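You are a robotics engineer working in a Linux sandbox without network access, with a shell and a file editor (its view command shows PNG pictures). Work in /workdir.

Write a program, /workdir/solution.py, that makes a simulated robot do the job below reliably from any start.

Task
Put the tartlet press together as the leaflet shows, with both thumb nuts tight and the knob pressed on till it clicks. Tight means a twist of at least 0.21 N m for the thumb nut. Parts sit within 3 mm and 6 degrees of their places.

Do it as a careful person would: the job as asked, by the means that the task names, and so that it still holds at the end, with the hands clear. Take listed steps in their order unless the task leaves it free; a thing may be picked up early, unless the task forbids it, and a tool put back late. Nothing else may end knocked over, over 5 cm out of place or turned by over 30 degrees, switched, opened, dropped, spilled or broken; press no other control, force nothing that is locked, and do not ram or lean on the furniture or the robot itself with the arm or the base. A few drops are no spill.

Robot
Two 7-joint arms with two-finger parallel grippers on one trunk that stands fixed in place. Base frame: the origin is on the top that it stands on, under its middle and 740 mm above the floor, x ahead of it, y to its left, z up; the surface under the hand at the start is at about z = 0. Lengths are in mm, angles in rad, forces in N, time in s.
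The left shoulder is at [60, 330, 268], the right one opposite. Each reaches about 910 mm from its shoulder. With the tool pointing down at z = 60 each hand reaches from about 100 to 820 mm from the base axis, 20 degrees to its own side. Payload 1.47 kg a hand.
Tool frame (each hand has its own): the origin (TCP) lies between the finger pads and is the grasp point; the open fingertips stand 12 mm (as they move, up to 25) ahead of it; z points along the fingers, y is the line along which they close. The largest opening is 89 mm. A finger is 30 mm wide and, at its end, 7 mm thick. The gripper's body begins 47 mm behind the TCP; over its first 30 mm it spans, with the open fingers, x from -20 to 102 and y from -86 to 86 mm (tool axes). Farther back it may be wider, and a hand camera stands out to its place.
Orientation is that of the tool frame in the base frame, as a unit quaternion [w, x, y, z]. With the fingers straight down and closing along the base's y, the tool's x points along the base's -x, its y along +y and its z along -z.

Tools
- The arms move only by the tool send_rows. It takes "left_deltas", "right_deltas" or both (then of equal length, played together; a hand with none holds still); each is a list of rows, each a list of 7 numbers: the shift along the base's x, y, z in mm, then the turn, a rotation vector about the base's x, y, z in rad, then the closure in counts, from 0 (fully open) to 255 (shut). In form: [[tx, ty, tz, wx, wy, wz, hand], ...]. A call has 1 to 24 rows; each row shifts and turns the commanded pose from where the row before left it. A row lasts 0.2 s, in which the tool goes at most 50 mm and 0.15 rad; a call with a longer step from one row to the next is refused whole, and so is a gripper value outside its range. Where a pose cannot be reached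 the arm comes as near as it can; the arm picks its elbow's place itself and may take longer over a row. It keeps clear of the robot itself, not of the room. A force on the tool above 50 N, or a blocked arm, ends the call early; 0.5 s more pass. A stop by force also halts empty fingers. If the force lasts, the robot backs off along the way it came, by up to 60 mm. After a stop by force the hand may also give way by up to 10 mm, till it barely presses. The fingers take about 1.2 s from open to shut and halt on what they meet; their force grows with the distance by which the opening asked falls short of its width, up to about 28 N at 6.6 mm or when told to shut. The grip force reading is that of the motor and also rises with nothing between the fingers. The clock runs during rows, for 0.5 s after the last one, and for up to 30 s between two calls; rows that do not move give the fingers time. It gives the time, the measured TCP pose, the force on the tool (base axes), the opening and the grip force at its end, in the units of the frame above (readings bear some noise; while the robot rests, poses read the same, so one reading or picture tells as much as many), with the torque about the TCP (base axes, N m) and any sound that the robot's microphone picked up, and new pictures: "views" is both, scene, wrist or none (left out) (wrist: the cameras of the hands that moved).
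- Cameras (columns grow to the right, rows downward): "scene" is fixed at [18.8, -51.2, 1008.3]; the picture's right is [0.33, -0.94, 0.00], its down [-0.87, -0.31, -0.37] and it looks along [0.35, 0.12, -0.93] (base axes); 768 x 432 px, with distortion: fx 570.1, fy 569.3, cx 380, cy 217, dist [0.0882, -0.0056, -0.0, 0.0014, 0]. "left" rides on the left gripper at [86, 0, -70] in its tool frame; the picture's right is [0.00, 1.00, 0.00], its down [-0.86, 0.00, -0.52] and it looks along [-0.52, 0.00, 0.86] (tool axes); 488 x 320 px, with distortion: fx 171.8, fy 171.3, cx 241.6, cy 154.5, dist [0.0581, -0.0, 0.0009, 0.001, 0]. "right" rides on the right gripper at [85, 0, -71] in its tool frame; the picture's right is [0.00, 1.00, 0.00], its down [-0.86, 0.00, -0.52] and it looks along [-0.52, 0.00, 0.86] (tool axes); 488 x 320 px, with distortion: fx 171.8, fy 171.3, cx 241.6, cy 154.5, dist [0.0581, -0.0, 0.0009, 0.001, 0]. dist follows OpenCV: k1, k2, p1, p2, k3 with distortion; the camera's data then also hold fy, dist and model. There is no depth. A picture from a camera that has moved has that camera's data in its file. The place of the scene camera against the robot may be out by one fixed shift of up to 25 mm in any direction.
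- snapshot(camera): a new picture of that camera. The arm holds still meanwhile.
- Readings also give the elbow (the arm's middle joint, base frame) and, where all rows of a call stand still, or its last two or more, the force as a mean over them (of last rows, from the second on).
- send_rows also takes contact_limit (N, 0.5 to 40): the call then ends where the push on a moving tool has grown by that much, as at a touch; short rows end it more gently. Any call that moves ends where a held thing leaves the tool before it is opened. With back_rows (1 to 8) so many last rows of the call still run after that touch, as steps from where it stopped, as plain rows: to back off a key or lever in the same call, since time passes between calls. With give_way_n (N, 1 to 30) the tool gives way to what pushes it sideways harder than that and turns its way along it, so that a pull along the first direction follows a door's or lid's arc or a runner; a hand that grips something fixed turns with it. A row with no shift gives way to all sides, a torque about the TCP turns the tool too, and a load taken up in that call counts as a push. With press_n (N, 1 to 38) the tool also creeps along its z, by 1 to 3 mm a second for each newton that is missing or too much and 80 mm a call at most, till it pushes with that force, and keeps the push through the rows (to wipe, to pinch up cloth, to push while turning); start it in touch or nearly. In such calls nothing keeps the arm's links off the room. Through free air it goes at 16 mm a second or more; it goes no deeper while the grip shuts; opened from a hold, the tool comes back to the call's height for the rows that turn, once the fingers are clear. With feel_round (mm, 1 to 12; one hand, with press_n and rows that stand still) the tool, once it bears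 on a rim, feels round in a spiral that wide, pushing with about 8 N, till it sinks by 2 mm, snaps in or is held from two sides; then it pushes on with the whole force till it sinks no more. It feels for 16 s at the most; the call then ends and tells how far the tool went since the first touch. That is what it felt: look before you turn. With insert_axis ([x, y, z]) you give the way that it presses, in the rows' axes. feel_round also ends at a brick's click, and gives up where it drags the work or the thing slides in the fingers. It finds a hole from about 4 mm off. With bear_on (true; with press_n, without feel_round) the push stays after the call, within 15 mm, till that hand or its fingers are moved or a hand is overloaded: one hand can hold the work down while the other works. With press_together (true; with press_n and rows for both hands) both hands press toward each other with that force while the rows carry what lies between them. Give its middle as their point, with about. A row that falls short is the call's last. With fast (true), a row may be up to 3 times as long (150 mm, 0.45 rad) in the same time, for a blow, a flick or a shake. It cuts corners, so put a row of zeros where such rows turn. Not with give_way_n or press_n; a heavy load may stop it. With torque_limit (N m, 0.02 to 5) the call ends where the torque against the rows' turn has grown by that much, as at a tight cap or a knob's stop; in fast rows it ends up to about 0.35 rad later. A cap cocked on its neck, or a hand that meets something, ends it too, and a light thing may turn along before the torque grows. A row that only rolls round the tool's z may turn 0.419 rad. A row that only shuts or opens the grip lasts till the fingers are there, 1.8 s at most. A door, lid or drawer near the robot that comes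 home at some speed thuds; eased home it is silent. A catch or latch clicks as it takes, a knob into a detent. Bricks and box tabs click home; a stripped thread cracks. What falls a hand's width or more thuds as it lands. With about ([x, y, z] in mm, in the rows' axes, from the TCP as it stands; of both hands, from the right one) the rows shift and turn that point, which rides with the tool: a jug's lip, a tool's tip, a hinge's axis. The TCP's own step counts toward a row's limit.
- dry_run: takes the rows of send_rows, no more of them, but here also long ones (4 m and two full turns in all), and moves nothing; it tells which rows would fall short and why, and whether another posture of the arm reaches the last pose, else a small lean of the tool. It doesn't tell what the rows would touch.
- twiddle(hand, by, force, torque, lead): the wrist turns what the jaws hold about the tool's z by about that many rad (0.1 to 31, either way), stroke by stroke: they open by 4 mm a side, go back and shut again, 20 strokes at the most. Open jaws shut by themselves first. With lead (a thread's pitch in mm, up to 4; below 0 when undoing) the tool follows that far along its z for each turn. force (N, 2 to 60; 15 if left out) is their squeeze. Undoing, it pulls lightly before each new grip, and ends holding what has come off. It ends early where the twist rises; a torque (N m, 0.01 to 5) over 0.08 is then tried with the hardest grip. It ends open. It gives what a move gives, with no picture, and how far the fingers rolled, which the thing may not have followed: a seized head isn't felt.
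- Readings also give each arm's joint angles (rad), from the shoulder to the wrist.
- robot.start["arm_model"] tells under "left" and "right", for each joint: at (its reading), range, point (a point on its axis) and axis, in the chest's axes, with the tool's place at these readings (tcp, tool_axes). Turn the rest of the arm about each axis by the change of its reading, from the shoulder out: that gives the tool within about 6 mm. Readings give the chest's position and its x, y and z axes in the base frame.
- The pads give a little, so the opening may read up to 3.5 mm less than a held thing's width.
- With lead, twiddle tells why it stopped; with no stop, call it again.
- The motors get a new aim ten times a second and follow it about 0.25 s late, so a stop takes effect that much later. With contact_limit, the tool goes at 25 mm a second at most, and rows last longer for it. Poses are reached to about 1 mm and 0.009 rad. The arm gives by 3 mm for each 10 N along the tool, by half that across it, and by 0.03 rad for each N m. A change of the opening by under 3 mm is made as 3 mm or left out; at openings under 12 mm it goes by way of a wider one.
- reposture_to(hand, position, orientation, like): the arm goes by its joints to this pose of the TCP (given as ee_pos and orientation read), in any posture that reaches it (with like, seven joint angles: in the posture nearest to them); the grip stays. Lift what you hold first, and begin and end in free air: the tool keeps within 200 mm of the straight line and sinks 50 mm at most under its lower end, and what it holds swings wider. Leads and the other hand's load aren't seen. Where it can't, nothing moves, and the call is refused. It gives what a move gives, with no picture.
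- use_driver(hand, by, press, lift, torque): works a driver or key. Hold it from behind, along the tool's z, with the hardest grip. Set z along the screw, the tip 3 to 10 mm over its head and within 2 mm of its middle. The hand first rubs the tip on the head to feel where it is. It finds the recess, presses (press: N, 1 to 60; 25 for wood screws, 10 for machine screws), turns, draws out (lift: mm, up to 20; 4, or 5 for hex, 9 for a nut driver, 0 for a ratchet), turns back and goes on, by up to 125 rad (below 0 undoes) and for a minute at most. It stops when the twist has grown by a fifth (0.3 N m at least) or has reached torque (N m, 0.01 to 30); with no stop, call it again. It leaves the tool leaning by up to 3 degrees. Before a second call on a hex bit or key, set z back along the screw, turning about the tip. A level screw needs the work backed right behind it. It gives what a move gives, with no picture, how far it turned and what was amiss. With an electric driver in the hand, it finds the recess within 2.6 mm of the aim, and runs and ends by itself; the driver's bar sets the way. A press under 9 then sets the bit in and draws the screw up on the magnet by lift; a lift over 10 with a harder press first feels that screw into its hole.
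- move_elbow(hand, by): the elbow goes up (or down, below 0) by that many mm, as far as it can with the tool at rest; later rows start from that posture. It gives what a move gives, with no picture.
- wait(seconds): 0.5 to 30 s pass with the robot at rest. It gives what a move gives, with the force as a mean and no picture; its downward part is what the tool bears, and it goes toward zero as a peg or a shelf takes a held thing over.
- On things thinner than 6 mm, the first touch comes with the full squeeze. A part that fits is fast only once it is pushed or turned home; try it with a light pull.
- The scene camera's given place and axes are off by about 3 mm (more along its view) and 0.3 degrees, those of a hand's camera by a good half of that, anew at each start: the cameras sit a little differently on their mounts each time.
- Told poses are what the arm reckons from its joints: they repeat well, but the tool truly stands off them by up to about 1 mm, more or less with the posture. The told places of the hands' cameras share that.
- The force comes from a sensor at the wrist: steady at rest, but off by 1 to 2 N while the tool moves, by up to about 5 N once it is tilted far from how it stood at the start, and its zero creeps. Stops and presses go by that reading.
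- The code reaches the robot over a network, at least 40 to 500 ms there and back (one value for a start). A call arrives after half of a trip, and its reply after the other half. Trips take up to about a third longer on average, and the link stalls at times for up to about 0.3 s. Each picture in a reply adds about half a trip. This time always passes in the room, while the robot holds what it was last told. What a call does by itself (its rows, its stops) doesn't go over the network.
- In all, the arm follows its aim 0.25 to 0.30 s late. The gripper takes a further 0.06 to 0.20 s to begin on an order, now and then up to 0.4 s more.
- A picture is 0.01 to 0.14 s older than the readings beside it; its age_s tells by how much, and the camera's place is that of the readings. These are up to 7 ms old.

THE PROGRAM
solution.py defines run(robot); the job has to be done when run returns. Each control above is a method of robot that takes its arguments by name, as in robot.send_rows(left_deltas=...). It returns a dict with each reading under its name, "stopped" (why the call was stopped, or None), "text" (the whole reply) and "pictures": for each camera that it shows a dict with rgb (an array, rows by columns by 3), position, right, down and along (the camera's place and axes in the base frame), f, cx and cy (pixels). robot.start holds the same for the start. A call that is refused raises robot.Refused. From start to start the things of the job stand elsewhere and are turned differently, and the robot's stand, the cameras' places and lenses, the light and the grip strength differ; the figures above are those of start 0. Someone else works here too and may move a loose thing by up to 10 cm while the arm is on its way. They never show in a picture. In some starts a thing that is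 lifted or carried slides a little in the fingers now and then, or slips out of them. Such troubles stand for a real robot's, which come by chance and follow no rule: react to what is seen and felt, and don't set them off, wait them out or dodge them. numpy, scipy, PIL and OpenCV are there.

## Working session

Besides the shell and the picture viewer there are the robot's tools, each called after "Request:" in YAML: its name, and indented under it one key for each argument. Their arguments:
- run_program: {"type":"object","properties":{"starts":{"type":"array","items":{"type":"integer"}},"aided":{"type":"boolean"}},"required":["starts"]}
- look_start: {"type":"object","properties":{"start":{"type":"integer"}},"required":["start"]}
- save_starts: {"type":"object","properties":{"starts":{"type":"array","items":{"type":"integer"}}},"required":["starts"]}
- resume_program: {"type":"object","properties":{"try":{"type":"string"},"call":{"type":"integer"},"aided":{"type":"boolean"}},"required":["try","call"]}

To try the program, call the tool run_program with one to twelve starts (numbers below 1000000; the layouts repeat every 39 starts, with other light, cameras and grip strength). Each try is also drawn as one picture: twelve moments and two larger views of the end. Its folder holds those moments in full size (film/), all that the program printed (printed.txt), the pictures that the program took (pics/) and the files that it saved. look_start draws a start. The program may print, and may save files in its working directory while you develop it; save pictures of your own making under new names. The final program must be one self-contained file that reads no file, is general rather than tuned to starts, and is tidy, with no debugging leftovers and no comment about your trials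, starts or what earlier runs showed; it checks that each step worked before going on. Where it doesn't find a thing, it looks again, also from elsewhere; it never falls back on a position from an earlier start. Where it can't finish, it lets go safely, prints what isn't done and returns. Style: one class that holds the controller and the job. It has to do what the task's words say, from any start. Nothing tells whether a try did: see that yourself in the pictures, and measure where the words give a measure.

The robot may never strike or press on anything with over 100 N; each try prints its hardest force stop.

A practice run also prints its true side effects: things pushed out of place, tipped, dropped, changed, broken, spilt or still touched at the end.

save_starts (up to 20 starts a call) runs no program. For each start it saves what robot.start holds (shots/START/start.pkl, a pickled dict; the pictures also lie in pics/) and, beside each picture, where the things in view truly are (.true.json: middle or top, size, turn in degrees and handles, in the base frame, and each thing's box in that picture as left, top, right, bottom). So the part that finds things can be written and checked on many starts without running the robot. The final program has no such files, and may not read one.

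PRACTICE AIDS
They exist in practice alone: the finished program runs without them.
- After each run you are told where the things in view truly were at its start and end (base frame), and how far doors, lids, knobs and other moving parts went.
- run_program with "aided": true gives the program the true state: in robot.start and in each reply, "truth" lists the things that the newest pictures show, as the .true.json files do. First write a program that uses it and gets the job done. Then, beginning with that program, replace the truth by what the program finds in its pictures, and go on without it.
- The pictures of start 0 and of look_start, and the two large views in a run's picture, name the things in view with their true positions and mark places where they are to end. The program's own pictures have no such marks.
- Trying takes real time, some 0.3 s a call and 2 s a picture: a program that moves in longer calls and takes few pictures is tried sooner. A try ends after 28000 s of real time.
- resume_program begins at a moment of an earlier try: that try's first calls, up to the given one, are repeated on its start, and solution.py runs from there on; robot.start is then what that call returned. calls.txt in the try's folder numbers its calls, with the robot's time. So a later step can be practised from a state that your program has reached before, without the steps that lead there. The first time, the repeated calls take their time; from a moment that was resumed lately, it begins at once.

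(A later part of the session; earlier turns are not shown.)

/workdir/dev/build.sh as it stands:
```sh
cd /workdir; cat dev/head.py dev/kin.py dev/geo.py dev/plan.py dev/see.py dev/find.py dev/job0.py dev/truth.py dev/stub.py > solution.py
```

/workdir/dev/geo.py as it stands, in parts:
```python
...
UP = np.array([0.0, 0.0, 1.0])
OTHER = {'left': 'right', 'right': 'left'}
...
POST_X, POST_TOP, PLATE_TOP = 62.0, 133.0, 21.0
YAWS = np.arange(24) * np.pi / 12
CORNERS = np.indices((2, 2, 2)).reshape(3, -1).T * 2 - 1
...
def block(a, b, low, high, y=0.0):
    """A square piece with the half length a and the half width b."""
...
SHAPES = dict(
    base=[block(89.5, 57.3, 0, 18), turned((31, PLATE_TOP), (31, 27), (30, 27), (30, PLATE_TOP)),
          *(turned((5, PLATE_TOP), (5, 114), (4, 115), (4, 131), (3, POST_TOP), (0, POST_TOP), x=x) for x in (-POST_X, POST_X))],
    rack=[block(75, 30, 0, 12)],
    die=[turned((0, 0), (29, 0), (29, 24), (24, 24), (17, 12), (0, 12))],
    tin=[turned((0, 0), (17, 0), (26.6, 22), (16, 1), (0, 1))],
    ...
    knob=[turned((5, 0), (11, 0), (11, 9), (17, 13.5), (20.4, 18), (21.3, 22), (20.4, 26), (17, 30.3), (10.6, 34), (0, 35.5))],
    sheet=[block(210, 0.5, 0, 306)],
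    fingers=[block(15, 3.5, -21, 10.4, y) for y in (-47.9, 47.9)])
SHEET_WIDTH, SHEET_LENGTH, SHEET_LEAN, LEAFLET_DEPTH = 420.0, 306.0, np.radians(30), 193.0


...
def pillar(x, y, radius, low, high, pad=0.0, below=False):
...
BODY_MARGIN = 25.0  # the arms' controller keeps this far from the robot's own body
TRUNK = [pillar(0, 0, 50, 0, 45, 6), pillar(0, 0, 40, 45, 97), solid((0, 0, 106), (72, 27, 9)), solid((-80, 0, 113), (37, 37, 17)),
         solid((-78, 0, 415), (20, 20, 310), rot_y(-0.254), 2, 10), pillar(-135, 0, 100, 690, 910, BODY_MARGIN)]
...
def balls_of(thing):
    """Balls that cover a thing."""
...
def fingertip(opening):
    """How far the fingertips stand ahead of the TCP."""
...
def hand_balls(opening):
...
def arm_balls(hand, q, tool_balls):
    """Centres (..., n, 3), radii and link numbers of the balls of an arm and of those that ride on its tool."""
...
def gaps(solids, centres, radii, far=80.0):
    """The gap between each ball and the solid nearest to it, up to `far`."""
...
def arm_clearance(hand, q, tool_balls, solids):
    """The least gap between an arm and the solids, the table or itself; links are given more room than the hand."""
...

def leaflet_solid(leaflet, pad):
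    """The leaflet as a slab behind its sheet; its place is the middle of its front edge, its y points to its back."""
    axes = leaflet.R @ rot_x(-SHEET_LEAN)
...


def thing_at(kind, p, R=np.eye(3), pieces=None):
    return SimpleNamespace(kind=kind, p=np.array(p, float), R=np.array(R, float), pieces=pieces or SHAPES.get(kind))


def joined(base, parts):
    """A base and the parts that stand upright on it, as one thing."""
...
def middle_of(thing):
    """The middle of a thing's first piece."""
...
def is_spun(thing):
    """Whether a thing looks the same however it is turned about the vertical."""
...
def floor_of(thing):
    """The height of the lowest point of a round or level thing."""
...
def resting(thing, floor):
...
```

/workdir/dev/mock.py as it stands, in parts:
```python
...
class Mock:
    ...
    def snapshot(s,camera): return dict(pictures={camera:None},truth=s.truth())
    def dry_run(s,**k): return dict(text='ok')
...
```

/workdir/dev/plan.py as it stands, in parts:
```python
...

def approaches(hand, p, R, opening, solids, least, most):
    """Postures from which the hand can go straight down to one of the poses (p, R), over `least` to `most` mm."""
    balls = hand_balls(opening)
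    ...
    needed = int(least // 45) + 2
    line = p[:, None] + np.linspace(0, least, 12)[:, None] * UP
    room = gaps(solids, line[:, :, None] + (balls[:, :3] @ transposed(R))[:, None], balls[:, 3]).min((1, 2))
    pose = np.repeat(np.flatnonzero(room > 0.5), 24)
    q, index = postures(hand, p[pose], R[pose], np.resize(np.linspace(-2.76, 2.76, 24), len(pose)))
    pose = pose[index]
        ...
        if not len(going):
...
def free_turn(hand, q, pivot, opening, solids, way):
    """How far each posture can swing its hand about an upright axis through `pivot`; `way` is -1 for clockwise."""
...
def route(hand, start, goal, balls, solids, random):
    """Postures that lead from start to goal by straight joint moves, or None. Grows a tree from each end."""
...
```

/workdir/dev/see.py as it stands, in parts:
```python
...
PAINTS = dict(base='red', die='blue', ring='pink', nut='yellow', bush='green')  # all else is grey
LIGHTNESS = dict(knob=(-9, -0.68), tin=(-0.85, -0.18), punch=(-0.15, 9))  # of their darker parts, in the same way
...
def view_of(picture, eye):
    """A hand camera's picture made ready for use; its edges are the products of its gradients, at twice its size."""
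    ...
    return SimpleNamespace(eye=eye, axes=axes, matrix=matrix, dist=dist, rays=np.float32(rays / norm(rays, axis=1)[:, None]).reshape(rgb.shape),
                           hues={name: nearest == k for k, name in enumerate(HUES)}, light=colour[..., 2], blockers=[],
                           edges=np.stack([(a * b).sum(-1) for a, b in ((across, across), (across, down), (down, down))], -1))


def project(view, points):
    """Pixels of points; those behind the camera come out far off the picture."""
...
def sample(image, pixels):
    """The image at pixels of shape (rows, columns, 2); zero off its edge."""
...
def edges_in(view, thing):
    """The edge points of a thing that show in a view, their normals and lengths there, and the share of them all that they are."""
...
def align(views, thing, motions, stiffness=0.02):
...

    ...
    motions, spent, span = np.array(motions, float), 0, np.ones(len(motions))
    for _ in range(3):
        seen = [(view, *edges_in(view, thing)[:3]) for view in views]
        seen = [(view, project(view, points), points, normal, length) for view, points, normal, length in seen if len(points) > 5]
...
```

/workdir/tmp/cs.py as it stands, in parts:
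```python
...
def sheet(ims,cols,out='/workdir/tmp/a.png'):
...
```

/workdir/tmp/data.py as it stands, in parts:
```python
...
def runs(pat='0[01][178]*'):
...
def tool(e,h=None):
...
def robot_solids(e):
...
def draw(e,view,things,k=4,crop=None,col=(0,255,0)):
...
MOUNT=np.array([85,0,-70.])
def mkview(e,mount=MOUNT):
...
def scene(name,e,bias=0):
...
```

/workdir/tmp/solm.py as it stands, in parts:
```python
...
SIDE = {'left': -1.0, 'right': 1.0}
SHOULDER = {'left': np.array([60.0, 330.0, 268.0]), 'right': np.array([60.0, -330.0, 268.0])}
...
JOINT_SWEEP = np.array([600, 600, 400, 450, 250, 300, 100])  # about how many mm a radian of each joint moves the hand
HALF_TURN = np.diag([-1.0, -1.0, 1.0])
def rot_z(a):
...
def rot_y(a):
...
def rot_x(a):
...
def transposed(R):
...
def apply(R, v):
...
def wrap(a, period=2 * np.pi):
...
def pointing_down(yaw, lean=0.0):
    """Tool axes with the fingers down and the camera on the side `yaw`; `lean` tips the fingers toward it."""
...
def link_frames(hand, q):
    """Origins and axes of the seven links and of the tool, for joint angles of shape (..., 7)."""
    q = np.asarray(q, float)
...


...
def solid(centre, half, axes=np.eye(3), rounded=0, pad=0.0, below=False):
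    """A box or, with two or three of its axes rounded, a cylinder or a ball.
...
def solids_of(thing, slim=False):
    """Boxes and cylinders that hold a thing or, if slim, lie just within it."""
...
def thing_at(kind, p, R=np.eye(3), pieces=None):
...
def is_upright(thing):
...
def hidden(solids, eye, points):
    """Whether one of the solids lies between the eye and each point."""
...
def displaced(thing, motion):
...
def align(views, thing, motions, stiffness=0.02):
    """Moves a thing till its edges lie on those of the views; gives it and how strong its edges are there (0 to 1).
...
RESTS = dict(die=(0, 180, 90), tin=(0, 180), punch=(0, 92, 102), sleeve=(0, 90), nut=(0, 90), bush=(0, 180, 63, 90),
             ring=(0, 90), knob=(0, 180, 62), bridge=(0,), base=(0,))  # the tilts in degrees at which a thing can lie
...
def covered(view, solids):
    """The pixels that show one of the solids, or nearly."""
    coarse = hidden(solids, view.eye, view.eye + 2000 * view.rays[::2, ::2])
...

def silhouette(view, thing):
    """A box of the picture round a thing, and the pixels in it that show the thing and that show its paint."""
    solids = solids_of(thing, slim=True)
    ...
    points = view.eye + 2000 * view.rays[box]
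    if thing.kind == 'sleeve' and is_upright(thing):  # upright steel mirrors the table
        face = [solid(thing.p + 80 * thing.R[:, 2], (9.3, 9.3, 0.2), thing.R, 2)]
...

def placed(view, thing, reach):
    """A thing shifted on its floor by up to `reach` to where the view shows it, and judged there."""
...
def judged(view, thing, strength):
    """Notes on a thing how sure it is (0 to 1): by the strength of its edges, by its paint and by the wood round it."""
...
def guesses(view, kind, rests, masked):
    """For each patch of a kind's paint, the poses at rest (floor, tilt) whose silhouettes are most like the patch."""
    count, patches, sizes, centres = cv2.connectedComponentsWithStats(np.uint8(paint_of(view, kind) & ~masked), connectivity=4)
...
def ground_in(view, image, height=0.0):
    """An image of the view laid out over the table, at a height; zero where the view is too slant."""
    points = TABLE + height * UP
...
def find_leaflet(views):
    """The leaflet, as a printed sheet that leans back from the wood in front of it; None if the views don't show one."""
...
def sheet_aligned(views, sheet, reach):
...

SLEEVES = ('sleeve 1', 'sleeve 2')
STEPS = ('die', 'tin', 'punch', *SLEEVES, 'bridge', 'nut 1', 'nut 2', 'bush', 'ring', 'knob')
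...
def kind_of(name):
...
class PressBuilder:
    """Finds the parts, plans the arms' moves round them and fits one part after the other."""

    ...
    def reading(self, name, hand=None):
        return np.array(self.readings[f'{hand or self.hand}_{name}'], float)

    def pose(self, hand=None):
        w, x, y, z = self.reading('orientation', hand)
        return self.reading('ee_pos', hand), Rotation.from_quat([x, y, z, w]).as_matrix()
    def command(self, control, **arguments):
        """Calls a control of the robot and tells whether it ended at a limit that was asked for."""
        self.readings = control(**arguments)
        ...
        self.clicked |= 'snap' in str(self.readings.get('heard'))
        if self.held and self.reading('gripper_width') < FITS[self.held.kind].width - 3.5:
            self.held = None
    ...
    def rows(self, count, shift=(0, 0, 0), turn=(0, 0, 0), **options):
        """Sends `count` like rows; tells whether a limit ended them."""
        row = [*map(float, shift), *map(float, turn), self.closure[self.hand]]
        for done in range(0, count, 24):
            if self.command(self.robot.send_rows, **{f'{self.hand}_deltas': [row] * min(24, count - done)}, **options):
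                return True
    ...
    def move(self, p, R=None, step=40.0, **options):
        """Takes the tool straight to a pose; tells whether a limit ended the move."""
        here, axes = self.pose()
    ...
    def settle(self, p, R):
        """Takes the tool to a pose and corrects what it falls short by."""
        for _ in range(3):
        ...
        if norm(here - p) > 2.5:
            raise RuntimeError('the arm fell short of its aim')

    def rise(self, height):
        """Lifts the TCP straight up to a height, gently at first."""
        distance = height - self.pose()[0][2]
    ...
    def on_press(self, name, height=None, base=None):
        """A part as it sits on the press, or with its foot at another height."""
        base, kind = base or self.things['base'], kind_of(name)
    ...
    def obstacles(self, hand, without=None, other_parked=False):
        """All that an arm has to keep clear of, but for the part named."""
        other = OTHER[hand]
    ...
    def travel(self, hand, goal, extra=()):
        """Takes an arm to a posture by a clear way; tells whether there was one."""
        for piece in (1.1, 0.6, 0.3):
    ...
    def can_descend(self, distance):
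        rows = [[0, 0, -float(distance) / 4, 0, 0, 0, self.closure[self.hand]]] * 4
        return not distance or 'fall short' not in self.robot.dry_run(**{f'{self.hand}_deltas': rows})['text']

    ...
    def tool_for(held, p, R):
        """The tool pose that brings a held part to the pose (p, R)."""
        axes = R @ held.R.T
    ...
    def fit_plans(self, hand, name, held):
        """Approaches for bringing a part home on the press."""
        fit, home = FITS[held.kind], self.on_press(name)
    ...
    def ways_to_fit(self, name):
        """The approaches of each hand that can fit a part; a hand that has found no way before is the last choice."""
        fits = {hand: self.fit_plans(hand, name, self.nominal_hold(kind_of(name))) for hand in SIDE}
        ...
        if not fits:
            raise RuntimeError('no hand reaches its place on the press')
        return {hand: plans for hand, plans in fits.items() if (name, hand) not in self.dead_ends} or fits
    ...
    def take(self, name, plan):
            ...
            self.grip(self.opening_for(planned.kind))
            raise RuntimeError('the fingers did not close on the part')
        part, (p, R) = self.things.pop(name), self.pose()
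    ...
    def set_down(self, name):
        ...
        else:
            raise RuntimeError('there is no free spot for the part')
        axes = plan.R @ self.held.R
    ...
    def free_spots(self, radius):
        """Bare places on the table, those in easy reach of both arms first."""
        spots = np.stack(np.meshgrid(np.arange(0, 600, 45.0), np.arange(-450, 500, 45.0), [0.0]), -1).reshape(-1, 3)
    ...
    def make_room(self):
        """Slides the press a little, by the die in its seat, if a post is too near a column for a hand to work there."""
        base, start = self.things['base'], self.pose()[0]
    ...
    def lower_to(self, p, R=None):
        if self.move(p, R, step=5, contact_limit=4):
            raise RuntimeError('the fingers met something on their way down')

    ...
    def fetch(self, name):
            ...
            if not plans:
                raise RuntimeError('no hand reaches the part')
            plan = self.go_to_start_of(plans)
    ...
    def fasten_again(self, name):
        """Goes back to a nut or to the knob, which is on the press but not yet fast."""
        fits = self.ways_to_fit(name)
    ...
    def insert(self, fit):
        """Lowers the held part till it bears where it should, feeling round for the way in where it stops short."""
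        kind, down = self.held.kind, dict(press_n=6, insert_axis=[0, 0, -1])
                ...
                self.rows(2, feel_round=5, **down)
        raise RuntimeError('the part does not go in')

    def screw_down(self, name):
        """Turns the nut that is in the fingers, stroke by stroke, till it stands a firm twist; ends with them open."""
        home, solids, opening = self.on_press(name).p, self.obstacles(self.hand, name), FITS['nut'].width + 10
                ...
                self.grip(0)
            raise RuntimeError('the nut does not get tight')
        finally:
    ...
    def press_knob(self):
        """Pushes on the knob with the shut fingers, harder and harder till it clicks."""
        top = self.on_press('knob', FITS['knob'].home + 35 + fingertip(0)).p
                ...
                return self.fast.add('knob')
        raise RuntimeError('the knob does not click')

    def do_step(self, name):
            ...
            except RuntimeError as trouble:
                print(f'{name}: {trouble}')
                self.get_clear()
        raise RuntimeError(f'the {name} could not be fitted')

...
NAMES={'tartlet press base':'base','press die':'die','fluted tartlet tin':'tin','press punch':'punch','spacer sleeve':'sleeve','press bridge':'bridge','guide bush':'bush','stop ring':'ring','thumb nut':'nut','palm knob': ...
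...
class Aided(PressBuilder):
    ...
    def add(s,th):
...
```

```bash
cd /workdir/tmp; export OMP_NUM_THREADS=1 OPENBLAS_NUM_THREADS=1; python - <<'E'
from data import *
import collections
T=pickle.load(open('allt.pkl','rb'))
want=collections.Counter(t['name'] for t in T[0] if t['name'] in NAMES)
for n in T:
    miss=want-collections.Counter(t['name'] for t in T[n])
    if miss: print(n,dict(miss))
E
cat > d19.py <<'E'
from data import *
def mk(e,m):
    v=mkview(e,m);v.blockers=robot_solids(e);v.robot=covered(v,v.blockers);return v
for n in range(30,39):
    st=pickle.load(open(f'/workdir/shots/{n}/start.pkl','rb'));V=[mk(dict(st=st,cam=h,pic=st['pictures'][h]),MOUNT) for h in SIDE];q,s=find_leaflet(V);a,k=sheet_aligned(V,s,20);print(n,round(q,2),round(k,2),a.p.round())
r=[]
for name,L in runs('011*'):
    lf=[t for e in L for t in map(true_thing,e['truth']) if t and t.kind=='leaflet'][0]
    for e in L:
        if e['tag']=='survey':
            V=[mk(e,MOUNT)];q,s=find_leaflet(V);a,k=sheet_aligned(V,s,20);r.append((round(float(q),2),round(float(k),2),round(norm(a.p-lf.p))))
print(sorted(r))
E
python d19.py
```

```text
2 {'spacer sleeve': 2, 'peg rack': 1}
3 {'spacer sleeve': 1}
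6 {'peg rack': 1}
7 {'palm knob': 1}
8 {'stop ring': 1}
11 {'guide bush': 1, 'stop ring': 1}
13 {'peg rack': 1}
15 {'press die': 1}
21 {'spacer sleeve': 2, 'peg rack': 1}
30 {'leaflet': 1}
31 {'press die': 1}
32 {'leaflet': 1}
33 {'spacer sleeve': 1}
35 {'stop ring': 1}
36 {'palm knob': 1}
38 {'fluted tartlet tin': 1}
30 0.52 0.74 [461. 472.   0.]
31 0.85 0.67 [517.  29.   0.]
32 0.76 0.76 [502. 435.   0.]
33 0.83 0.68 [528. 298.   0.]
34 0.82 0.76 [532. 215.   0.]
35 0.85 0.57 [538.  86.   0.]
36 0.61 0.4 [ 375. -798.    0.]
37 0.88 0.7 [538. 342.   0.]
38 0.87 0.62 [529. 235.   0.]
[(0.41, 0.3, 661), (0.44, 0.38, 785), (0.45, 0.29, 643), (0.45, 0.3, 811), (0.45, 0.34, 850), (0.45, 0.37, 687), (0.45, 0.37, 706), (0.45, 0.38, 800), (0.45, 0.42, 850), (0.45, 0.54, 871), (0.45, 0.6, 542), (0.46, 0.24, 621), (0.46, 0.24, 856), (0.46, 0.28, 814), (0.46, 0.34, 304), (0.46, 0.35, 877), (0.46, 0.37, 858), (0.46, 0.42, 765), (0.47, 0.21, 609), (0.47, 0.22, 774), (0.47, 0.23, 753), (0.47, 0.24, 637), (0.47, 0.25, 894), (0.47, 0.26, 591), (0.47, 0.27, 610), (0.47, 0.29, 635), (0.47, 0.37, 604), (0.47, 0.42, 605), (0.47, 0.45, 590), (0.48, 0.35, 286), (0.48, 0.38, 276), (0.48, 0.52, 703), (0.49, 0.18, 213), (0.53, 0.41, 215), (0.55, 0.35, 206), (0.55, 0.46, 48), (0.59, 0.53, 243), (0.6, 0.37, 210), (0.6, 0.73, 4), (0.6, 0.8, 2), (0.62, 0.38, 51), (0.62, 0.49, 44), (0.64, 0.41, 57), (0.68, 0.77, 5), (0.7, 0.76, 3), (0.72, 0.74, 9), (0.75, 0.71, 3), (0.76, 0.77, 7), (0.77, 0.71, 1), (0.77, 0.74, 2), (0.78, 0.64, 1), (0.8, 0.72, 1), (0.8, 0.78, 3), (0.83, 0.7, 3), (0.86, 0.76, 1), (0.88, 0.71, 3), (0.9, 0.75, 3), (0.94, 0.75, 2)]
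```

```bash
cd /workdir; export OMP_NUM_THREADS=1 OPENBLAS_NUM_THREADS=1; grep -h -i "left\b.*\(hand\|tool\|finger\)\|slip" runs/011*/notes.txt runs/008*/printed.txt | grep -v "force on the tool changed\|torque grew" | cut -c1-260 | head -8; python - <<'E'
s=open('dev/find.py').read()
a=s.index("    if thing.kind == 'sleeve' and is_upright(thing):");b=s.index("def placed")
s=s[:a]+'''    count = len(solids_of(thing_at(thing.kind, thing.p, thing.R, thing.pieces[:1]), slim=True))
    first, others = hidden(solids[:count], view.eye, points), hidden(solids[count:], view.eye, points)
    if thing.kind == 'sleeve' and is_upright(thing):  # upright steel mirrors the table
        return box, first, hidden([solid(thing.p + 80 * thing.R[:, 2], (9.3, 9.3, 0.2), thing.R, 2)], view.eye, points)
    return box, first | others, first & ~others


'''+s[b:]
open('dev/find.py','w').write(s)
E
sh dev/build.sh; cp solution.py tmp/solm.py; cd tmp; cat > d20.py <<'E'
from data import *
import collections
D=collections.defaultdict(list);bias=np.array([.4,0,0]);rng=np.random.default_rng(0)
for name,L in runs(sys.argv[1]):
    for e in L:
        if not(e['tag'].startswith('press') and e.get('held')): continue
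        k=e['held']['kind'];p,R=tool(e);v,th=scene(name,e,bias);c=[t for t in th if t.kind==k and norm(t.centre-p)<70]
        if not c: print('none',name,k);continue
        t=min(c,key=lambda t:norm(t.centre-p));v.blockers=robot_solids(e)
        h=thing_at(k,p+R@e['held']['p'],R@e['held']['R']);H=max(x.outline[:,1].max() for x in h.pieces)
        g=displaced(h,np.r_[R@(rng.normal(0,.5),0,rng.uniform(-5,5)),0,0,0]);w=R[:,1]*.1
        M=[(*R[:,0]*float(sys.argv[2]),0,0,0),(*R[:,2]*11,0,0,0),(*np.cross(w,g.p-p-R[:,2]*18),*w)]
        f=judged(v,*align([v],g,M,float(sys.argv[3])))
        err=R.T@(f.p+f.R[:,2]*H/2-t.centre);tilt=np.degrees(np.arcsin((f.R[:,2]@R[:,0])))
        D[k].append([err[0],err[2],tilt if t.tilt<1 else np.nan,f.dbg,f.sureness,f.shown])
        if t.tilt>=1 and len(sys.argv)>4: print(name,k,t.tilt,round(tilt,1))
for k in sorted(D):
    r=np.array(D[k]);print(k,len(r),'mean',np.nanmean(r[:,:3],0).round(1),'sd',np.nanstd(r[:,:3],0).round(1),'max',np.nanmax(abs(r[:,:3]),0).round(1),'min',r[:,3:].min(0).round(2))
E
python d20.py '011*' 1 .02 v > m1.txt 2>&1 & python d20.py '011*' 3 .06 > m2.txt 2>&1; wait; cat m1.txt m2.txt
```

```text
[138|163]     {} [297.6 251.9 236.9] F [ 0.1  0.5 -0.4] T [-0.06  0.02 -0.01] w 0.0 stopped in row 7 (left hand): the held thing left the tool; the commanded pose is now the measured one {'stopped in row 7 (left hand)': 'the held thing left the tool; the comma
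[434|568]     {} [-60.9 -67.  101.4] F [ 0.3  0.2 -0.5] T [0.02 0.   0.03] w 0.0 stopped in row 5 (left hand): the held thing left the tool; the commanded pose is now the measured one {'stopped in row 5 (left hand)': 'the held thing left the tool; the commande
[617|827]     {} [  98.1 -114.3  213.8] F [ 1.5 -1.3 -0.6] T [0.26 0.13 0.01] w 0.0 stopped (left hand): the held thing left the tool; the commanded pose is now the measured one {'heard': 'thud', 'stopped (left hand)': 'the held thing left the tool; the comman
[340|389]     {} [384.8 149.  226.3] F [-1.4 -0.3 -0.2] T [ 0.02 -0.17  0.01] w 0.0 stopped (left hand): the held thing left the tool; the commanded pose is now the measured one {'heard': 'thud', 'stopped (left hand)': 'the held thing left the tool; the comman
[108|123]     {} [154.5 262.8 108. ] F [ 0.  -0.4  0.2] T [ 0.01 -0.01 -0.02] w 50.1 stopped in row 5 (right hand): the held thing left the tool; the commanded pose is now the measured one {'stopped in row 5 (right hand)': 'the held thing left the tool; the co
[223|267]     {'feel_round': 5, 'press_n': 6} [222.9 321.   51.7] F [-5.5  1.9  1.6] T [ 0.01 -0.02  0.03] w 57.6  {'the left tool went since the first touch': [0.3, 0.0, -0.2]}
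[80|76]     {} [189.9 256.1 190.6] F [-0.6  0.  -0.2] T [ 0.   -0.08  0.  ] w 12.4 stopped in row 7 (left hand): the held thing left the tool; the commanded pose is now the measured one {'stopped in row 7 (left hand)': 'the held thing left the tool; the comman
die: the part slipped out of the fingers
011_start13 bridge 1 -0.9
011_start13 bridge 1 -0.7
011_start17 die 1 0.8
011_start18 sleeve 1 0.6
011_start18 nut 1 1.1
011_start18 bush 1 0.1
011_start2 sleeve 1 -0.2
011_start2 nut 1 0.4
011_start21 sleeve 1 1.2
011_start21 sleeve 1 0.6
011_start21 nut 1 -0.1
011_start26 sleeve 1 0.1
011_start29 die 1 1.3
011_start29 bridge 1 0.3
011_start30 punch 1 -0.8
011_start30 sleeve 1 -0.0
011_start30 bridge 1 -0.3
bridge 18 mean [-0.5  0.8  0.2] sd [0.6 0.8 0.2] max [1.8 2.  0.6] min [0.63 0.04 0.82]
bush 14 mean [-0.1  0.5 -0.7] sd [0.7 1.1 0.6] max [1.4 1.8 1.6] min [0.65 0.01 0.89]
die 20 mean [-0.2  0.3  0.8] sd [0.6 0.8 0.5] max [1.2 1.7 1.6] min [0.6  0.04 0.97]
knob 12 mean [-0.1 -1.5  2.6] sd [0.7 0.3 0.8] max [1.2 2.2 3.6] min [0.64 0.36 0.95]
nut 34 mean [-0.3  0.2  0.3] sd [0.7 0.8 0.8] max [1.9 2.1 1.8] min [ 0.69 -0.14  0.88]
punch 18 mean [-0.  -1.8 -0.4] sd [0.5 1.2 0.6] max [1.3 3.7 1.3] min [0.54 0.01 0.6 ]
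ring 24 mean [ 0.1  0.  -1.7] sd [0.5 0.6 0.6] max [1.1 1.2 2.6] min [0.65 0.   0.83]
sleeve 36 mean [-0.3  0.5  0.2] sd [0.7 0.9 0.3] max [1.7 2.4 0.9] min [0.57 0.08 0.78]
tin 18 mean [0.1 0.3 0.5] sd [0.8 1.  1.2] max [2.  2.6 2.7] min [0.63 0.13 0.9 ]
bridge 18 mean [-0.6  0.9  0.1] sd [0.6 0.8 0.3] max [1.7 2.  0.6] min [0.67 0.05 0.83]
bush 14 mean [-0.7  1.  -0.3] sd [0.6 0.9 0.4] max [1.5 2.4 1. ] min [0.66 0.   0.9 ]
die 20 mean [-0.4  0.5  0.9] sd [0.5 0.7 0.3] max [1.2 1.5 1.3] min [0.6  0.04 0.98]
knob 12 mean [ 0.2 -1.7  1.4] sd [0.7 0.4 1. ] max [1.  2.6 2.6] min [0.64 0.34 0.95]
nut 34 mean [-0.4  0.3  0.2] sd [0.6 0.8 0.5] max [1.7 2.  1.4] min [ 0.69 -0.14  0.88]
punch 18 mean [-0.1 -1.4 -0.4] sd [0.6 1.5 0.5] max [1.4 3.8 1.1] min [0.55 0.01 0.6 ]
ring 24 mean [-0.3  0.4 -0.8] sd [0.5 0.6 0.4] max [1.2 1.9 1.5] min [0.66 0.01 0.82]
sleeve 36 mean [-0.6  0.7  0.2] sd [0.6 0.8 0.2] max [1.8 2.7 0.6] min [0.57 0.08 0.78]
tin 18 mean [0.4 0.1 0.3] sd [0.7 0.9 0.8] max [1.5 2.1 1.6] min [0.63 0.13 0.93]
```

```bash
cd /workdir/tmp; export OMP_NUM_THREADS=1 OPENBLAS_NUM_THREADS=1; cat > d21.py <<'E'
from data import *
import collections
D=collections.defaultdict(list);bias=np.array([.4,0,0]);rng=np.random.default_rng(0)
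for name,L in runs('0[01][178]*'):
    for e in L:
        if not e['tag'].startswith(('fitted','press')): continue
        n=e['tag'][7:] if e['tag'][0]=='f' else STEPS[len(e['fitted'])] if len(e['fitted'])<11 and e.get('held') else None
        if not n or(e['tag'][0]=='p' and rng.random()<.5): continue
        k=kind_of(n);p,R=tool(e);v,th=scene(name,e,bias);c=[t for t in th if t.kind=='base']
        if not c: continue
        t=c[0];b0=e['things']['base']
        if t.R[:,0]@b0['R'][:,0]<0: t.R=t.R@HALF_TURN
        on=[PressBuilder.on_press(None,m,base=t) for m in e['fitted'] if m!=n];home=PressBuilder.on_press(None,n,base=t)
        v.blockers=robot_solids(e)+solids_of(joined(t,on))
        if e.get('held'): v.blockers+=solids_of(thing_at(k,p+R@e['held']['p'],R@e['held']['R']))
        f,q=align([v],displaced(home,np.r_[0,0,4,0,0,0]),[(2,0,0,0,0,0),(0,2,0,0,0,0),(0,0,8,0,0,0)],.03);judged(v,f,q)
        D[k,e['tag'][0]].append([f.p[2]-home.p[2],q,f.sureness,f.shown])
for k in sorted(D):
    r=np.array(D[k]);print(k,len(r),*[f'{a} {np.percentile(r[:,j],[0,10,50,100]).round(2)}' for j,a in enumerate(('dz','q','sure','shown'))])
E
cat > d22.py <<'E'
from data import *
import collections,time
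D=collections.defaultdict(list);bias=np.array([.4,0,0]);ims=[]
for name,L in runs('0[01][18]*'):
    last=None
    for e in L:
        first=e['tag']!=last;last=e['tag']
        if e['cam']=='scene' or not first and e['tag'][:4]=='pick' or not e['tag'].startswith(('pick','search')): continue
        k=e['tag'].split()[1];p,R=tool(e);v,th=scene(name,e,bias);c=[t for t in th if t.kind==k and t.p[2]<15]
        if not c or k=='bridge' or len(D[k])>11 and e['tag'][0]=='p': continue
        t=min(c,key=lambda t:norm(t.centre-p));t0=time.time();S=robot_solids(e)+[leaflet_solid(u,0) for u in th if u.kind=='leaflet']+[s for u in th if u is not t and u.kind not in('leaflet','rack') for s in solids_of(u)]
        masked=covered(v,S);v.blockers=S+[s for u in th if u.kind=='rack' for s in solids_of(u)]
        G=[placed(v,g,12) for g in guesses(v,k,[(f,a) for a in RESTS[k] for f in((0,12) if k=='sleeve' else(0,))],masked)];G.sort(key=lambda g:-g.sureness)
        tl=lambda g:round(np.degrees(np.arccos(g.R[2,2])))
        if t.tilt>5: print('FALLEN',name,k,t.tilt,[(tl(g),round(g.sureness,2),round(g.dbg,2),round(g.light,2)) for g in G]);ims.append(draw(e,v,G[:1],8,200));continue
        good=[g for g in G if tl(g)==0 and norm(g.p-t.p)<6];bad=[g for g in G if not(tl(g)==0 and norm(g.p-t.p)<6)]
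        D[k].append(f'{good[0].sureness if good else 0:.2f}/'+(f'{bad[0].sureness:.2f}@{tl(bad[0])}' if bad else '-'));D[k+' t'].append(round(time.time()-t0,1))
for k in sorted(D): print(k,*D[k])
sheet(ims,4)
E
python d21.py > m1.txt 2>&1 & python d22.py > m2.txt 2>&1; wait; cat m1.txt m2.txt
```

```text
('bridge', 'f') 20 dz [-0.65 -0.44  0.65  2.65] q [0.69 0.71 0.74 0.81] sure [0.64 0.7  0.74 0.8 ] shown [0.88 0.88 0.88 0.9 ]
('bridge', 'p') 22 dz [ 1.58  3.43  6.38 14.6 ] q [0.   0.   0.62 0.8 ] sure [0.   0.   0.   0.54] shown [0.   0.   0.12 0.28]
('bush', 'f') 15 dz [0.   0.44 0.88 2.  ] q [0.69 0.72 0.73 0.76] sure [0.53 0.58 0.64 0.72] shown [0.82 0.82 0.85 0.87]
('bush', 'p') 17 dz [ 8.86  9.32 10.86 12.88] q [0.43 0.45 0.49 0.54] sure [-0.18 -0.16 -0.06  0.  ] shown [0.69 0.77 0.83 0.91]
('die', 'f') 22 dz [-0.21  0.86  2.33  5.35] q [0.72 0.73 0.75 0.8 ] sure [0.64 0.65 0.7  0.73] shown [0.79 0.79 0.8  1.  ]
('die', 'p') 39 dz [-6.81 -5.22  0.21 13.84] q [0.   0.   0.51 0.73] sure [0.   0.   0.   0.24] shown [0.   0.02 0.8  0.84]
('knob', 'f') 16 dz [0.42 0.79 1.99 5.79] q [0.73 0.74 0.77 0.8 ] sure [0.56 0.66 0.73 0.77] shown [0.86 0.95 1.   1.  ]
('knob', 'p') 15 dz [-3.57 -1.32  5.35 14.09] q [0.3  0.37 0.5  0.79] sure [0.04 0.05 0.17 0.29] shown [0.08 0.49 0.83 1.  ]
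('nut', 'f') 35 dz [-1.14 -0.68  0.65  3.14] q [0.67 0.68 0.7  0.77] sure [0.03 0.47 0.52 0.62] shown [0.71 0.79 0.94 1.  ]
('nut', 'p') 47 dz [-3.35 -0.22  7.09 14.54] q [0.27 0.31 0.36 0.61] sure [-0.41 -0.12 -0.01  0.01] shown [0.19 0.25 0.87 1.  ]
('punch', 'f') 20 dz [0.65 1.52 2.44 5.79] q [0.75 0.76 0.77 0.82] sure [0.61 0.75 0.77 0.82] shown [1. 1. 1. 1.]
('punch', 'p') 23 dz [-6.81 -5.69 -0.55  4.63] q [0.51 0.51 0.57 0.69] sure [0.   0.   0.5  0.59] shown [0.25 0.29 0.36 0.66]
('ring', 'f') 14 dz [-0.65 -0.15  0.65  2.44] q [0.73 0.73 0.74 0.78] sure [0.52 0.6  0.68 0.72] shown [0.69 0.86 0.89 0.91]
('ring', 'p') 21 dz [-1.62 -0.64  0.19 13.92] q [0.4  0.44 0.5  0.52] sure [-0.2  -0.06 -0.01  0.01] shown [0.43 0.49 0.65 0.9 ]
('sleeve', 'f') 40 dz [-1.09  0.17  2.    6.42] q [0.55 0.57 0.63 0.71] sure [0.36 0.48 0.59 0.71] shown [0.83 0.85 0.85 0.87]
('sleeve', 'p') 53 dz [ 1.56  2.27  4.65 12.16] q [0.29 0.34 0.43 0.53] sure [-0.02 -0.    0.05  0.31] shown [0.76 0.8  0.82 0.86]
('tin', 'f') 21 dz [0.44 1.09 2.86 4.42] q [0.65 0.68 0.75 0.82] sure [0.65 0.68 0.74 0.81] shown [1. 1. 1. 1.]
('tin', 'p') 24 dz [-6.32 -2.35 -0.32 12.84] q [0.   0.55 0.7  0.82] sure [0.   0.   0.   0.45] shown [0.02 0.22 0.72 1.  ]
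FALLEN 008_start31 punch 95 [(0, np.float64(0.46), np.float64(0.54), np.float32(0.21)), (102, np.float64(0.34), np.float64(0.38), np.float32(0.2)), (102, np.float64(0.33), np.float64(0.37), np.float32(0.22)), (92, np.float64(0.32), np.float64(0.36), np.float32(0.25)), (92, np.float64(0.27), np.float64(0.3), np.float32(0.32))]
FALLEN 011_start26 bush 61 [(63, np.float64(0.68), np.float64(0.71), np.float32(-0.25)), (63, np.float64(0.68), np.float64(0.71), np.float32(-0.25)), (180, np.float64(0.62), np.float64(0.65), np.float32(-0.25)), (0, np.float64(0.62), np.float64(0.67), np.float32(-0.23)), (90, np.float64(0.6), np.float64(0.63), np.float32(-0.25))]
bush 0.75/0.67@180 0.73/0.66@180 0.69/0.62@180 0.72/0.64@180 0.76/0.58@63 0.74/0.65@180 0.74/0.66@180 0.77/0.69@180 0.76/0.68@180 0.71/0.65@180 0.77/0.69@180 0.73/0.68@180
bush t 0.4 0.5 0.5 0.4 0.6 0.4 0.4 0.6 0.3 0.3 0.5 0.5
die 0.66/0.70@180 0.66/0.70@180 0.64/0.68@180 0.69/0.73@180 0.67/0.71@180 0.67/0.72@180 0.61/0.67@180 0.67/0.71@180 0.70/0.73@180 0.72/0.75@180 0.70/0.74@180 0.60/0.64@180
die t 0.4 0.4 0.4 0.4 0.4 0.4 0.4 0.4 0.3 0.3 0.4 0.5
knob 0.00/- 0.70/0.64@62 0.66/0.62@62 0.63/0.61@62 0.63/0.63@62 0.62/0.58@62 0.69/0.69@62 0.70/0.65@62 0.67/0.63@62 0.67/0.62@180 0.69/0.67@62 0.68/0.65@62
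knob t 0.7 0.9 0.6 1.1 1.6 0.6 0.6 0.6 0.5 0.7 0.5 0.4
nut 0.66/0.49@90 0.71/0.54@90 0.73/0.55@90 0.72/0.52@90 0.63/0.52@90 0.63/0.47@90 0.64/0.47@90 0.74/0.53@90 -0.00/0.02@90 0.66/0.47@90 0.72/0.53@90 0.66/0.49@90 0.62/0.56@90 0.75/0.55@90
nut t 0.3 0.2 0.3 0.2 0.3 0.3 0.3 0.3 0.3 0.3 0.3 0.3 0.2 0.3
punch 0.65/0.42@102 0.69/0.42@102 0.73/0.44@102 0.71/0.43@102 0.71/0.42@102 0.67/0.43@102 0.74/0.46@102 0.68/0.41@102 0.70/0.45@102 0.63/0.41@102 0.74/0.48@102 0.71/0.46@102 0.70/0.44@102
punch t 1.3 0.7 1.1 0.7 0.9 0.8 0.7 0.8 0.6 0.6 0.5 0.5 0.8
ring 0.77/0.51@90 0.78/0.51@90 0.75/0.45@90 0.71/0.49@90 0.72/0.45@90 0.70/0.49@90 0.72/0.51@90 0.74/0.55@90 0.75/0.58@90 0.70/0.53@90 0.72/0.50@90 0.73/0.42@90
ring t 0.3 0.3 0.2 0.2 0.4 0.3 0.2 0.2 0.2 0.2 0.3 0.2
sleeve 0.63/0.67@0 0.57/0.62@0 0.55/0.62@0 0.53/0.57@0 0.55/0.61@0 0.58/0.62@0 0.60/0.65@0 0.67/0.71@0 0.65/0.72@0 0.58/0.64@0 0.57/0.64@0 0.65/0.71@0 0.55/0.60@0
sleeve t 0.3 0.4 0.2 0.2 0.2 0.3 0.8 0.4 0.3 0.2 0.2 0.6 0.6
tin 0.61/0.28@180 0.58/0.29@180 0.56/0.37@180 0.64/0.38@180 0.59/0.35@180 0.49/0.35@180 0.63/0.39@180 0.54/0.32@180 0.54/0.35@180 0.57/0.35@180 0.62/0.27@180 0.56/0.35@180 0.54/0.31@180
tin t 0.2 0.2 0.2 0.2 0.2 0.3 0.2 0.2 0.2 0.3 0.3 0.1 0.2
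```

View /workdir/tmp/a.png

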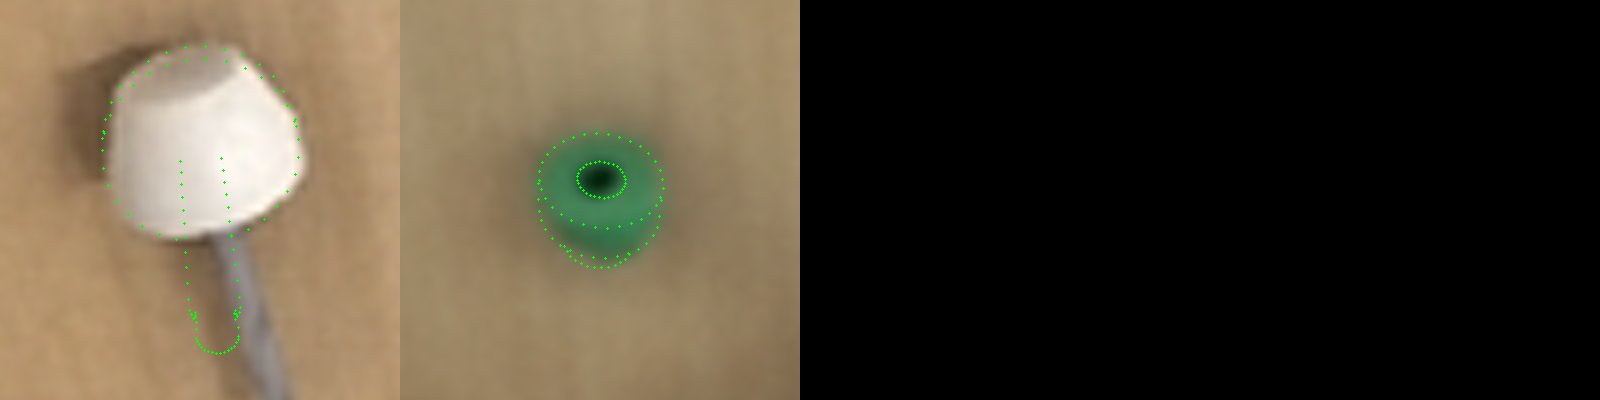

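```bash
cd /workdir; cat > dev/find.py <<'E'


# Finding things

RESTS = dict(die=(0, 180, 90), tin=(0, 180), punch=(0, 92, 102), sleeve=(0, 90), nut=(0, 90), bush=(0, 180, 63, 90),
             ring=(0, 90), knob=(0, 180, 62), bridge=(0,), base=(0,))  # the tilts, in degrees, at which a thing can lie
CELL = 12.0
TABLE = np.stack(np.meshgrid(np.arange(-700, 1100, CELL), np.arange(-1100, 1100, CELL), 0.0, indexing='ij'), -1)[:, :, 0]


def paint_of(view, kind):
    """The pixels that have a kind's colour, in plain light or in a glare."""
    paint = view.hues[PAINTS.get(kind, 'grey')]
    return paint | {'base': view.hues['pink'], 'nut': view.glare}.get(kind, paint)


def covered(view, solids):
    """The pixels that show one of the solids, or nearly."""
    coarse = hidden(solids, view.eye, view.eye + 2000 * view.rays[::2, ::2])
    return ndimage.binary_dilation(coarse).repeat(2, 0).repeat(2, 1)


def silhouette(view, thing):
    """A box of the picture round a thing, and the pixels in it that show the thing and that show its paint."""
    solids = solids_of(thing, slim=True)
    pixels = project(view, np.concatenate([s.centre + (CORNERS * s.half) @ s.axes.T for s in solids]))[:, ::-1]
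    low, high = np.clip([pixels.min(0) - 8, pixels.max(0) + 9], 0, view.light.shape).astype(int)
    box = np.s_[low[0]:high[0], low[1]:high[1]]
    points = view.eye + 2000 * view.rays[box]
    count = len(solids_of(thing_at(thing.kind, thing.p, thing.R, thing.pieces[:1]), slim=True))
    first, others = hidden(solids[:count], view.eye, points), hidden(solids[count:], view.eye, points)
    if not is_upright(thing):
        return box, first | others, first | others
    if thing.kind == 'sleeve':  # upright steel mirrors the table
        return box, first, hidden([solid(thing.p + 80 * thing.R[:, 2], (9.3, 9.3, 0.2), thing.R, 2)], view.eye, points)
    return box, first | others, first & ~others


def likeness(view, thing):
    """The share of a thing that has its paint less the share round it that isn't wood, and how light its darker parts are."""
    box, whole, painted = silhouette(view, thing)
    rays, rim = view.rays[box], np.zeros_like(whole)
    painted[painted] = ~hidden(view.blockers, view.eye, view.eye + rays[painted] * (norm(middle_of(thing) - view.eye) - 10))
    if painted.sum() < 6:
        return 0.0, 0.0
    rim = ndimage.binary_dilation(whole, iterations=5) & ~ndimage.binary_dilation(whole, iterations=2)
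    rim[rim] = ~hidden(view.blockers, view.eye, view.eye + rays[rim] * 2000)
    stray = (rim & ~view.hues['wood'][box]).sum() / (rim.sum() + 5)
    return paint_of(view, thing.kind)[box][painted].mean() - stray, np.percentile(view.light[box][painted], 25)


def placed(views, thing, reach):
    """A thing shifted on its floor by up to `reach` to where the views show it, with notes on how well they do.

    Its sureness lies between 0 and 1; its evidence also grows with the length of the edges that it accounts for."""
    turn = UP * min(reach / 50, 0.25)
    motions = [(reach, 0, 0, 0, 0, 0), (0, reach, 0, 0, 0, 0), (*np.cross(turn, thing.p - middle_of(thing)), *turn)]
    thing, strength = align(views, thing, motions[:2] if is_spun(thing) else motions)
    (like, light), edges = np.mean([likeness(view, thing) for view in views], 0), [edges_in(view, thing) for view in views]
    return SimpleNamespace(thing=thing, sureness=strength * like, light=light, shown=min(share for *_, share in edges),
                           evidence=max(strength - 0.35, 0) * like * sum(length.sum() for _, _, length, _ in edges))


def guesses(view, kind, rests, masked):
    """For each patch of a kind's paint, the poses at rest (floor, tilt) whose silhouettes are most like the patch."""
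    paint = np.uint8(paint_of(view, kind) & ~masked)
    if kind == 'base':
        paint = cv2.morphologyEx(paint & view.hues['red'], cv2.MORPH_CLOSE, np.ones((35, 35))) & ~masked
    _, patches, sizes, centres = cv2.connectedComponentsWithStats(paint, connectivity=4)
    for k in 1 + np.flatnonzero(sizes[1:, 4] >= 10):
        ray, area = view.rays[round(centres[k, 1]), round(centres[k, 0])], sizes[k, 4]
        if view.eye[2] > -800 * ray[2] or ray[2] > -0.35:
            continue
        for floor, tilt in rests:
            trials = []
            for yaw in YAWS if tilt else YAWS[:12]:
                thing = resting(thing_at(kind, (0, 0, 0), rot_z(yaw) @ rot_x(np.radians(tilt))), floor)
                centre = thing.p + 80 * UP if (kind, tilt) == ('sleeve', 0) else middle_of(thing)
                drop = centre[2] - view.eye[2]
                thing.p += view.eye + ray / ray[2] * drop - centre
                box, _, painted = silhouette(view, thing)
                painted &= ~masked[box]
                if painted.any() and 0.3 < area / painted.sum() < 2.8:
                    way = view.rays[box][painted].mean(0)
                    thing.p += (ray / ray[2] - way / way[2]) * drop
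                    box, _, painted = silhouette(view, thing)
                    common = (patches[box][painted] == k).sum()
                    trials.append((common / (area + (painted & ~masked[box]).sum() - common), thing))
                if is_spun(thing) or not trials:
                    break
            yield from (thing for share, thing in sorted(trials, key=lambda trial: -trial[0])[:4 if tilt else 1] if share > 0.35)


def ground_in(view, image, height=0.0):
    """An image of the view laid out over the table, at a height; zero where the view is too slant."""
    points = TABLE + height * UP
    steep = view.eye[2] - height > 0.33 * norm(points - view.eye, axis=-1)
    return sample(np.float32(image), project(view, points)) * steep


def wood_in(view):
    """The cells of the table that a view shows bare."""
    return ndimage.binary_opening(ground_in(view, view.hues['wood']) > 0.9, np.ones((4, 4)))


def find_sheet(views):
    """The leaflet's sheet, as printed paper that leans back from the wood in front of it; None if the views show none."""
    heights, evidence, counts = np.array([0, 15, 60, 110, 160]), 0, 0
    for view in views:
        ink = (view.hues['red'] | view.hues['pink']) & (cv2.blur(np.float32(view.hues['grey']), (25, 25)) > 0.4)
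        paper = 0.25 + np.minimum(cv2.GaussianBlur(np.float32(ink), (0, 0), 14) * 25, 0.75)
        free = ~covered(view, view.robot)
        printed = np.where(cv2.medianBlur(np.uint8(view.hues['wood']), 9), -1, paper) * free
        evidence = evidence + np.array([ground_in(view, printed, z) for z in heights])
        counts = counts + np.array([ground_in(view, free, z) for z in heights])
        view.blockers = view.robot
    layers = np.pad(evidence / np.maximum(counts, 1), ((0, 0), (25, 25), (25, 25)))
    marks = [(0, x, -22, -1 / 25) for x in np.linspace(-195, 195, 9)]  # layer, place and weight
    for layer, y in enumerate(heights[1:] * np.tan(SHEET_LEAN), 1):
        marks += [(layer, x, y, 1 / 75) for x in np.linspace(-195, 195, 9)] + [(layer, x, y, -1 / 50) for x in (-228, 228)]
    marks, (rows, columns), best, sheet = np.array(marks), TABLE.shape[:2], 0.58, None
    for yaw in np.arange(0, 2 * np.pi, 0.05):
        offsets = 25 + np.round(marks[:, 1:3] @ rot_z(yaw)[:2, :2].T / CELL).astype(int)
        score = sum(weight * layers[int(layer), i:i + rows, j:j + columns] for (layer, _, _, weight), (i, j) in zip(marks, offsets))
        if score.max() > best:
            best, sheet = score.max(), thing_at('sheet', TABLE.reshape(-1, 3)[score.argmax()], rot_z(yaw) @ rot_x(-SHEET_LEAN))
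    if sheet:
        sheet, strength = align(views, sheet, [(25, 0, 0, 0, 0, 0), (0, 25, 0, 0, 0, 0), (0, 0, 0, 0, 0, 0.1)])
        if strength > 0.56:
            return sheet
    return None
E
python - <<'E'
s=open('dev/see.py').read()
s=s.replace("light=colour[..., 2], blockers=[],","light=colour[..., 2], glare=soft[..., 1] > 235, blockers=[],")
s=s.replace("    for _ in range(3):\n        seen = [","    for _ in range(3):\n        seen = [")
open('dev/see.py','w').write(s)
s=open('dev/geo.py').read()
a=s.index("def leaflet_solid");b=s.index("def thing_at")
s=s[:a]+'''def leaflet_behind(sheet):
    """The leaflet as a slab behind its sheet."""
    half = np.array([SHEET_WIDTH / 2, 80, SHEET_LENGTH / 2])
    return solid(sheet.p + sheet.R @ (half * (0, 1, 1)), half, sheet.R, pad=8)


'''+s[b:]
s=s.replace("sheet=[block(210, 0.5, 0, 306)]","sheet=[block(SHEET_WIDTH / 2, 0.5, 0, SHEET_LENGTH)]")
line="SHEET_WIDTH, SHEET_LENGTH, SHEET_LEAN, LEAFLET_DEPTH = 420.0, 306.0, np.radians(30), 193.0\n"
s=s.replace(line,"").replace("YAWS = np.arange(24)",line+"YAWS = np.arange(24)")
open('dev/geo.py','w').write(s)
E
cat > dev/job.py <<'E'


# The job

SLEEVES = ('sleeve 1', 'sleeve 2')
STEPS = ('die', 'tin', 'punch', *SLEEVES, 'bridge', 'nut 1', 'nut 2', 'bush', 'ring', 'knob')
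SOUGHT = ('base', *(name for name in STEPS if name not in SLEEVES), *SLEEVES)  # what is found first can't be taken for a sleeve
FITS = {  # width at the grip, height of the fingertips on the part, of its foot where it first meets the press and when home
    kind: SimpleNamespace(width=width, tip=tip, entry=entry, home=home) for kind, (width, tip, entry, home) in dict(
        die=(58, 9, 28, 21), tin=(54, 14.5, 46, 33), punch=(10, 72, 56, 35), sleeve=(19.4, 52, 134, 21),
        bridge=(34, 2.5, 153, 101), nut=(28.4, 2.5, 134, 117), bush=(30, 13.5, 153, 105), ring=(24, 2.5, 153, 128.5),
        knob=(42, 14, 153, 139)).items()}
PARKED = np.array([0, -0.3, 0, 0.6, 0, 0.9, 0])
LEANS = (-0.62, 1.1)  # how far a hand can lean near the table
CAMERA = np.array([85.0, 0.0, -70.0])  # about where a hand's camera sits, in the tool frame
OPEN = 88.8
RACK_TOP = 12.0
NUT_TWIST = 0.3
SURE = 0.35


def kind_of(name):
    return name.split()[0]


def tool_for(held, p, R):
    """The tool pose that brings a held part to the pose (p, R)."""
    axes = R @ held.R.T
    return p - axes @ held.p, axes


def above(floor, p, R, width):
    """Tool positions, raised where the fingertips would touch the floor."""
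    lowest = p[:, 2] + R[:, 2, 2] * fingertip(width) - 15 * np.abs(R[:, 2, 0])
    return p + np.maximum(floor + 2.5 - lowest, 0)[:, None] * UP


def grasp_poses(part, yaw, lean):
    """Tool poses that have a part's axis between the pads."""
    fit, R = FITS[part.kind], pointing_down(yaw, lean)
    pad = np.c_[-np.clip(20 * lean, -8, 8), 0 * lean, np.full(len(lean), fingertip(fit.width) - 4)]
    return above(floor_of(part), part.p + part.R[:, 2] * (fit.tip + 4) - apply(R, pad), R, fit.width), R


def gripped(part, p, R):
    """A part in the frame of the tool at (p, R), once the pads have squared it up."""
    axis = R.T @ part.R[:, 2]
    return thing_at(part.kind, R.T @ (part.p - p) * (1, 0, 1), rot_y(np.arctan2(axis[0], axis[2])))


def plain_hold(kind):
    """A part in the frame of a tool that has taken it straight from above."""
    part = thing_at(kind, (0, 0, 0))
    (p,), (R,) = grasp_poses(part, np.zeros(1), np.zeros(1))
    return gripped(part, p, R)


def lean_for(held):
    """The lean of the hand at which a held part is upright."""
    return wrap(np.pi - np.arctan2(held.R[0, 2], held.R[2, 2]))


def opening_for(kind):
    return max(FITS[kind].width + 18, 36)


def has_moved(thing, before, by):
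    return norm(thing.p - before.p) > by or norm(thing.R - before.R) > by / 60


class PressBuilder:
    """Finds the parts, plans the arms' moves round them and fits one part after the other."""

    def __init__(self, robot):
        self.robot, self.readings = robot, robot.start
        self.random = np.random.default_rng(0)
        self.hand, self.step = 'left', STEPS[0]
        self.closure = {hand: 0 for hand in SIDE}
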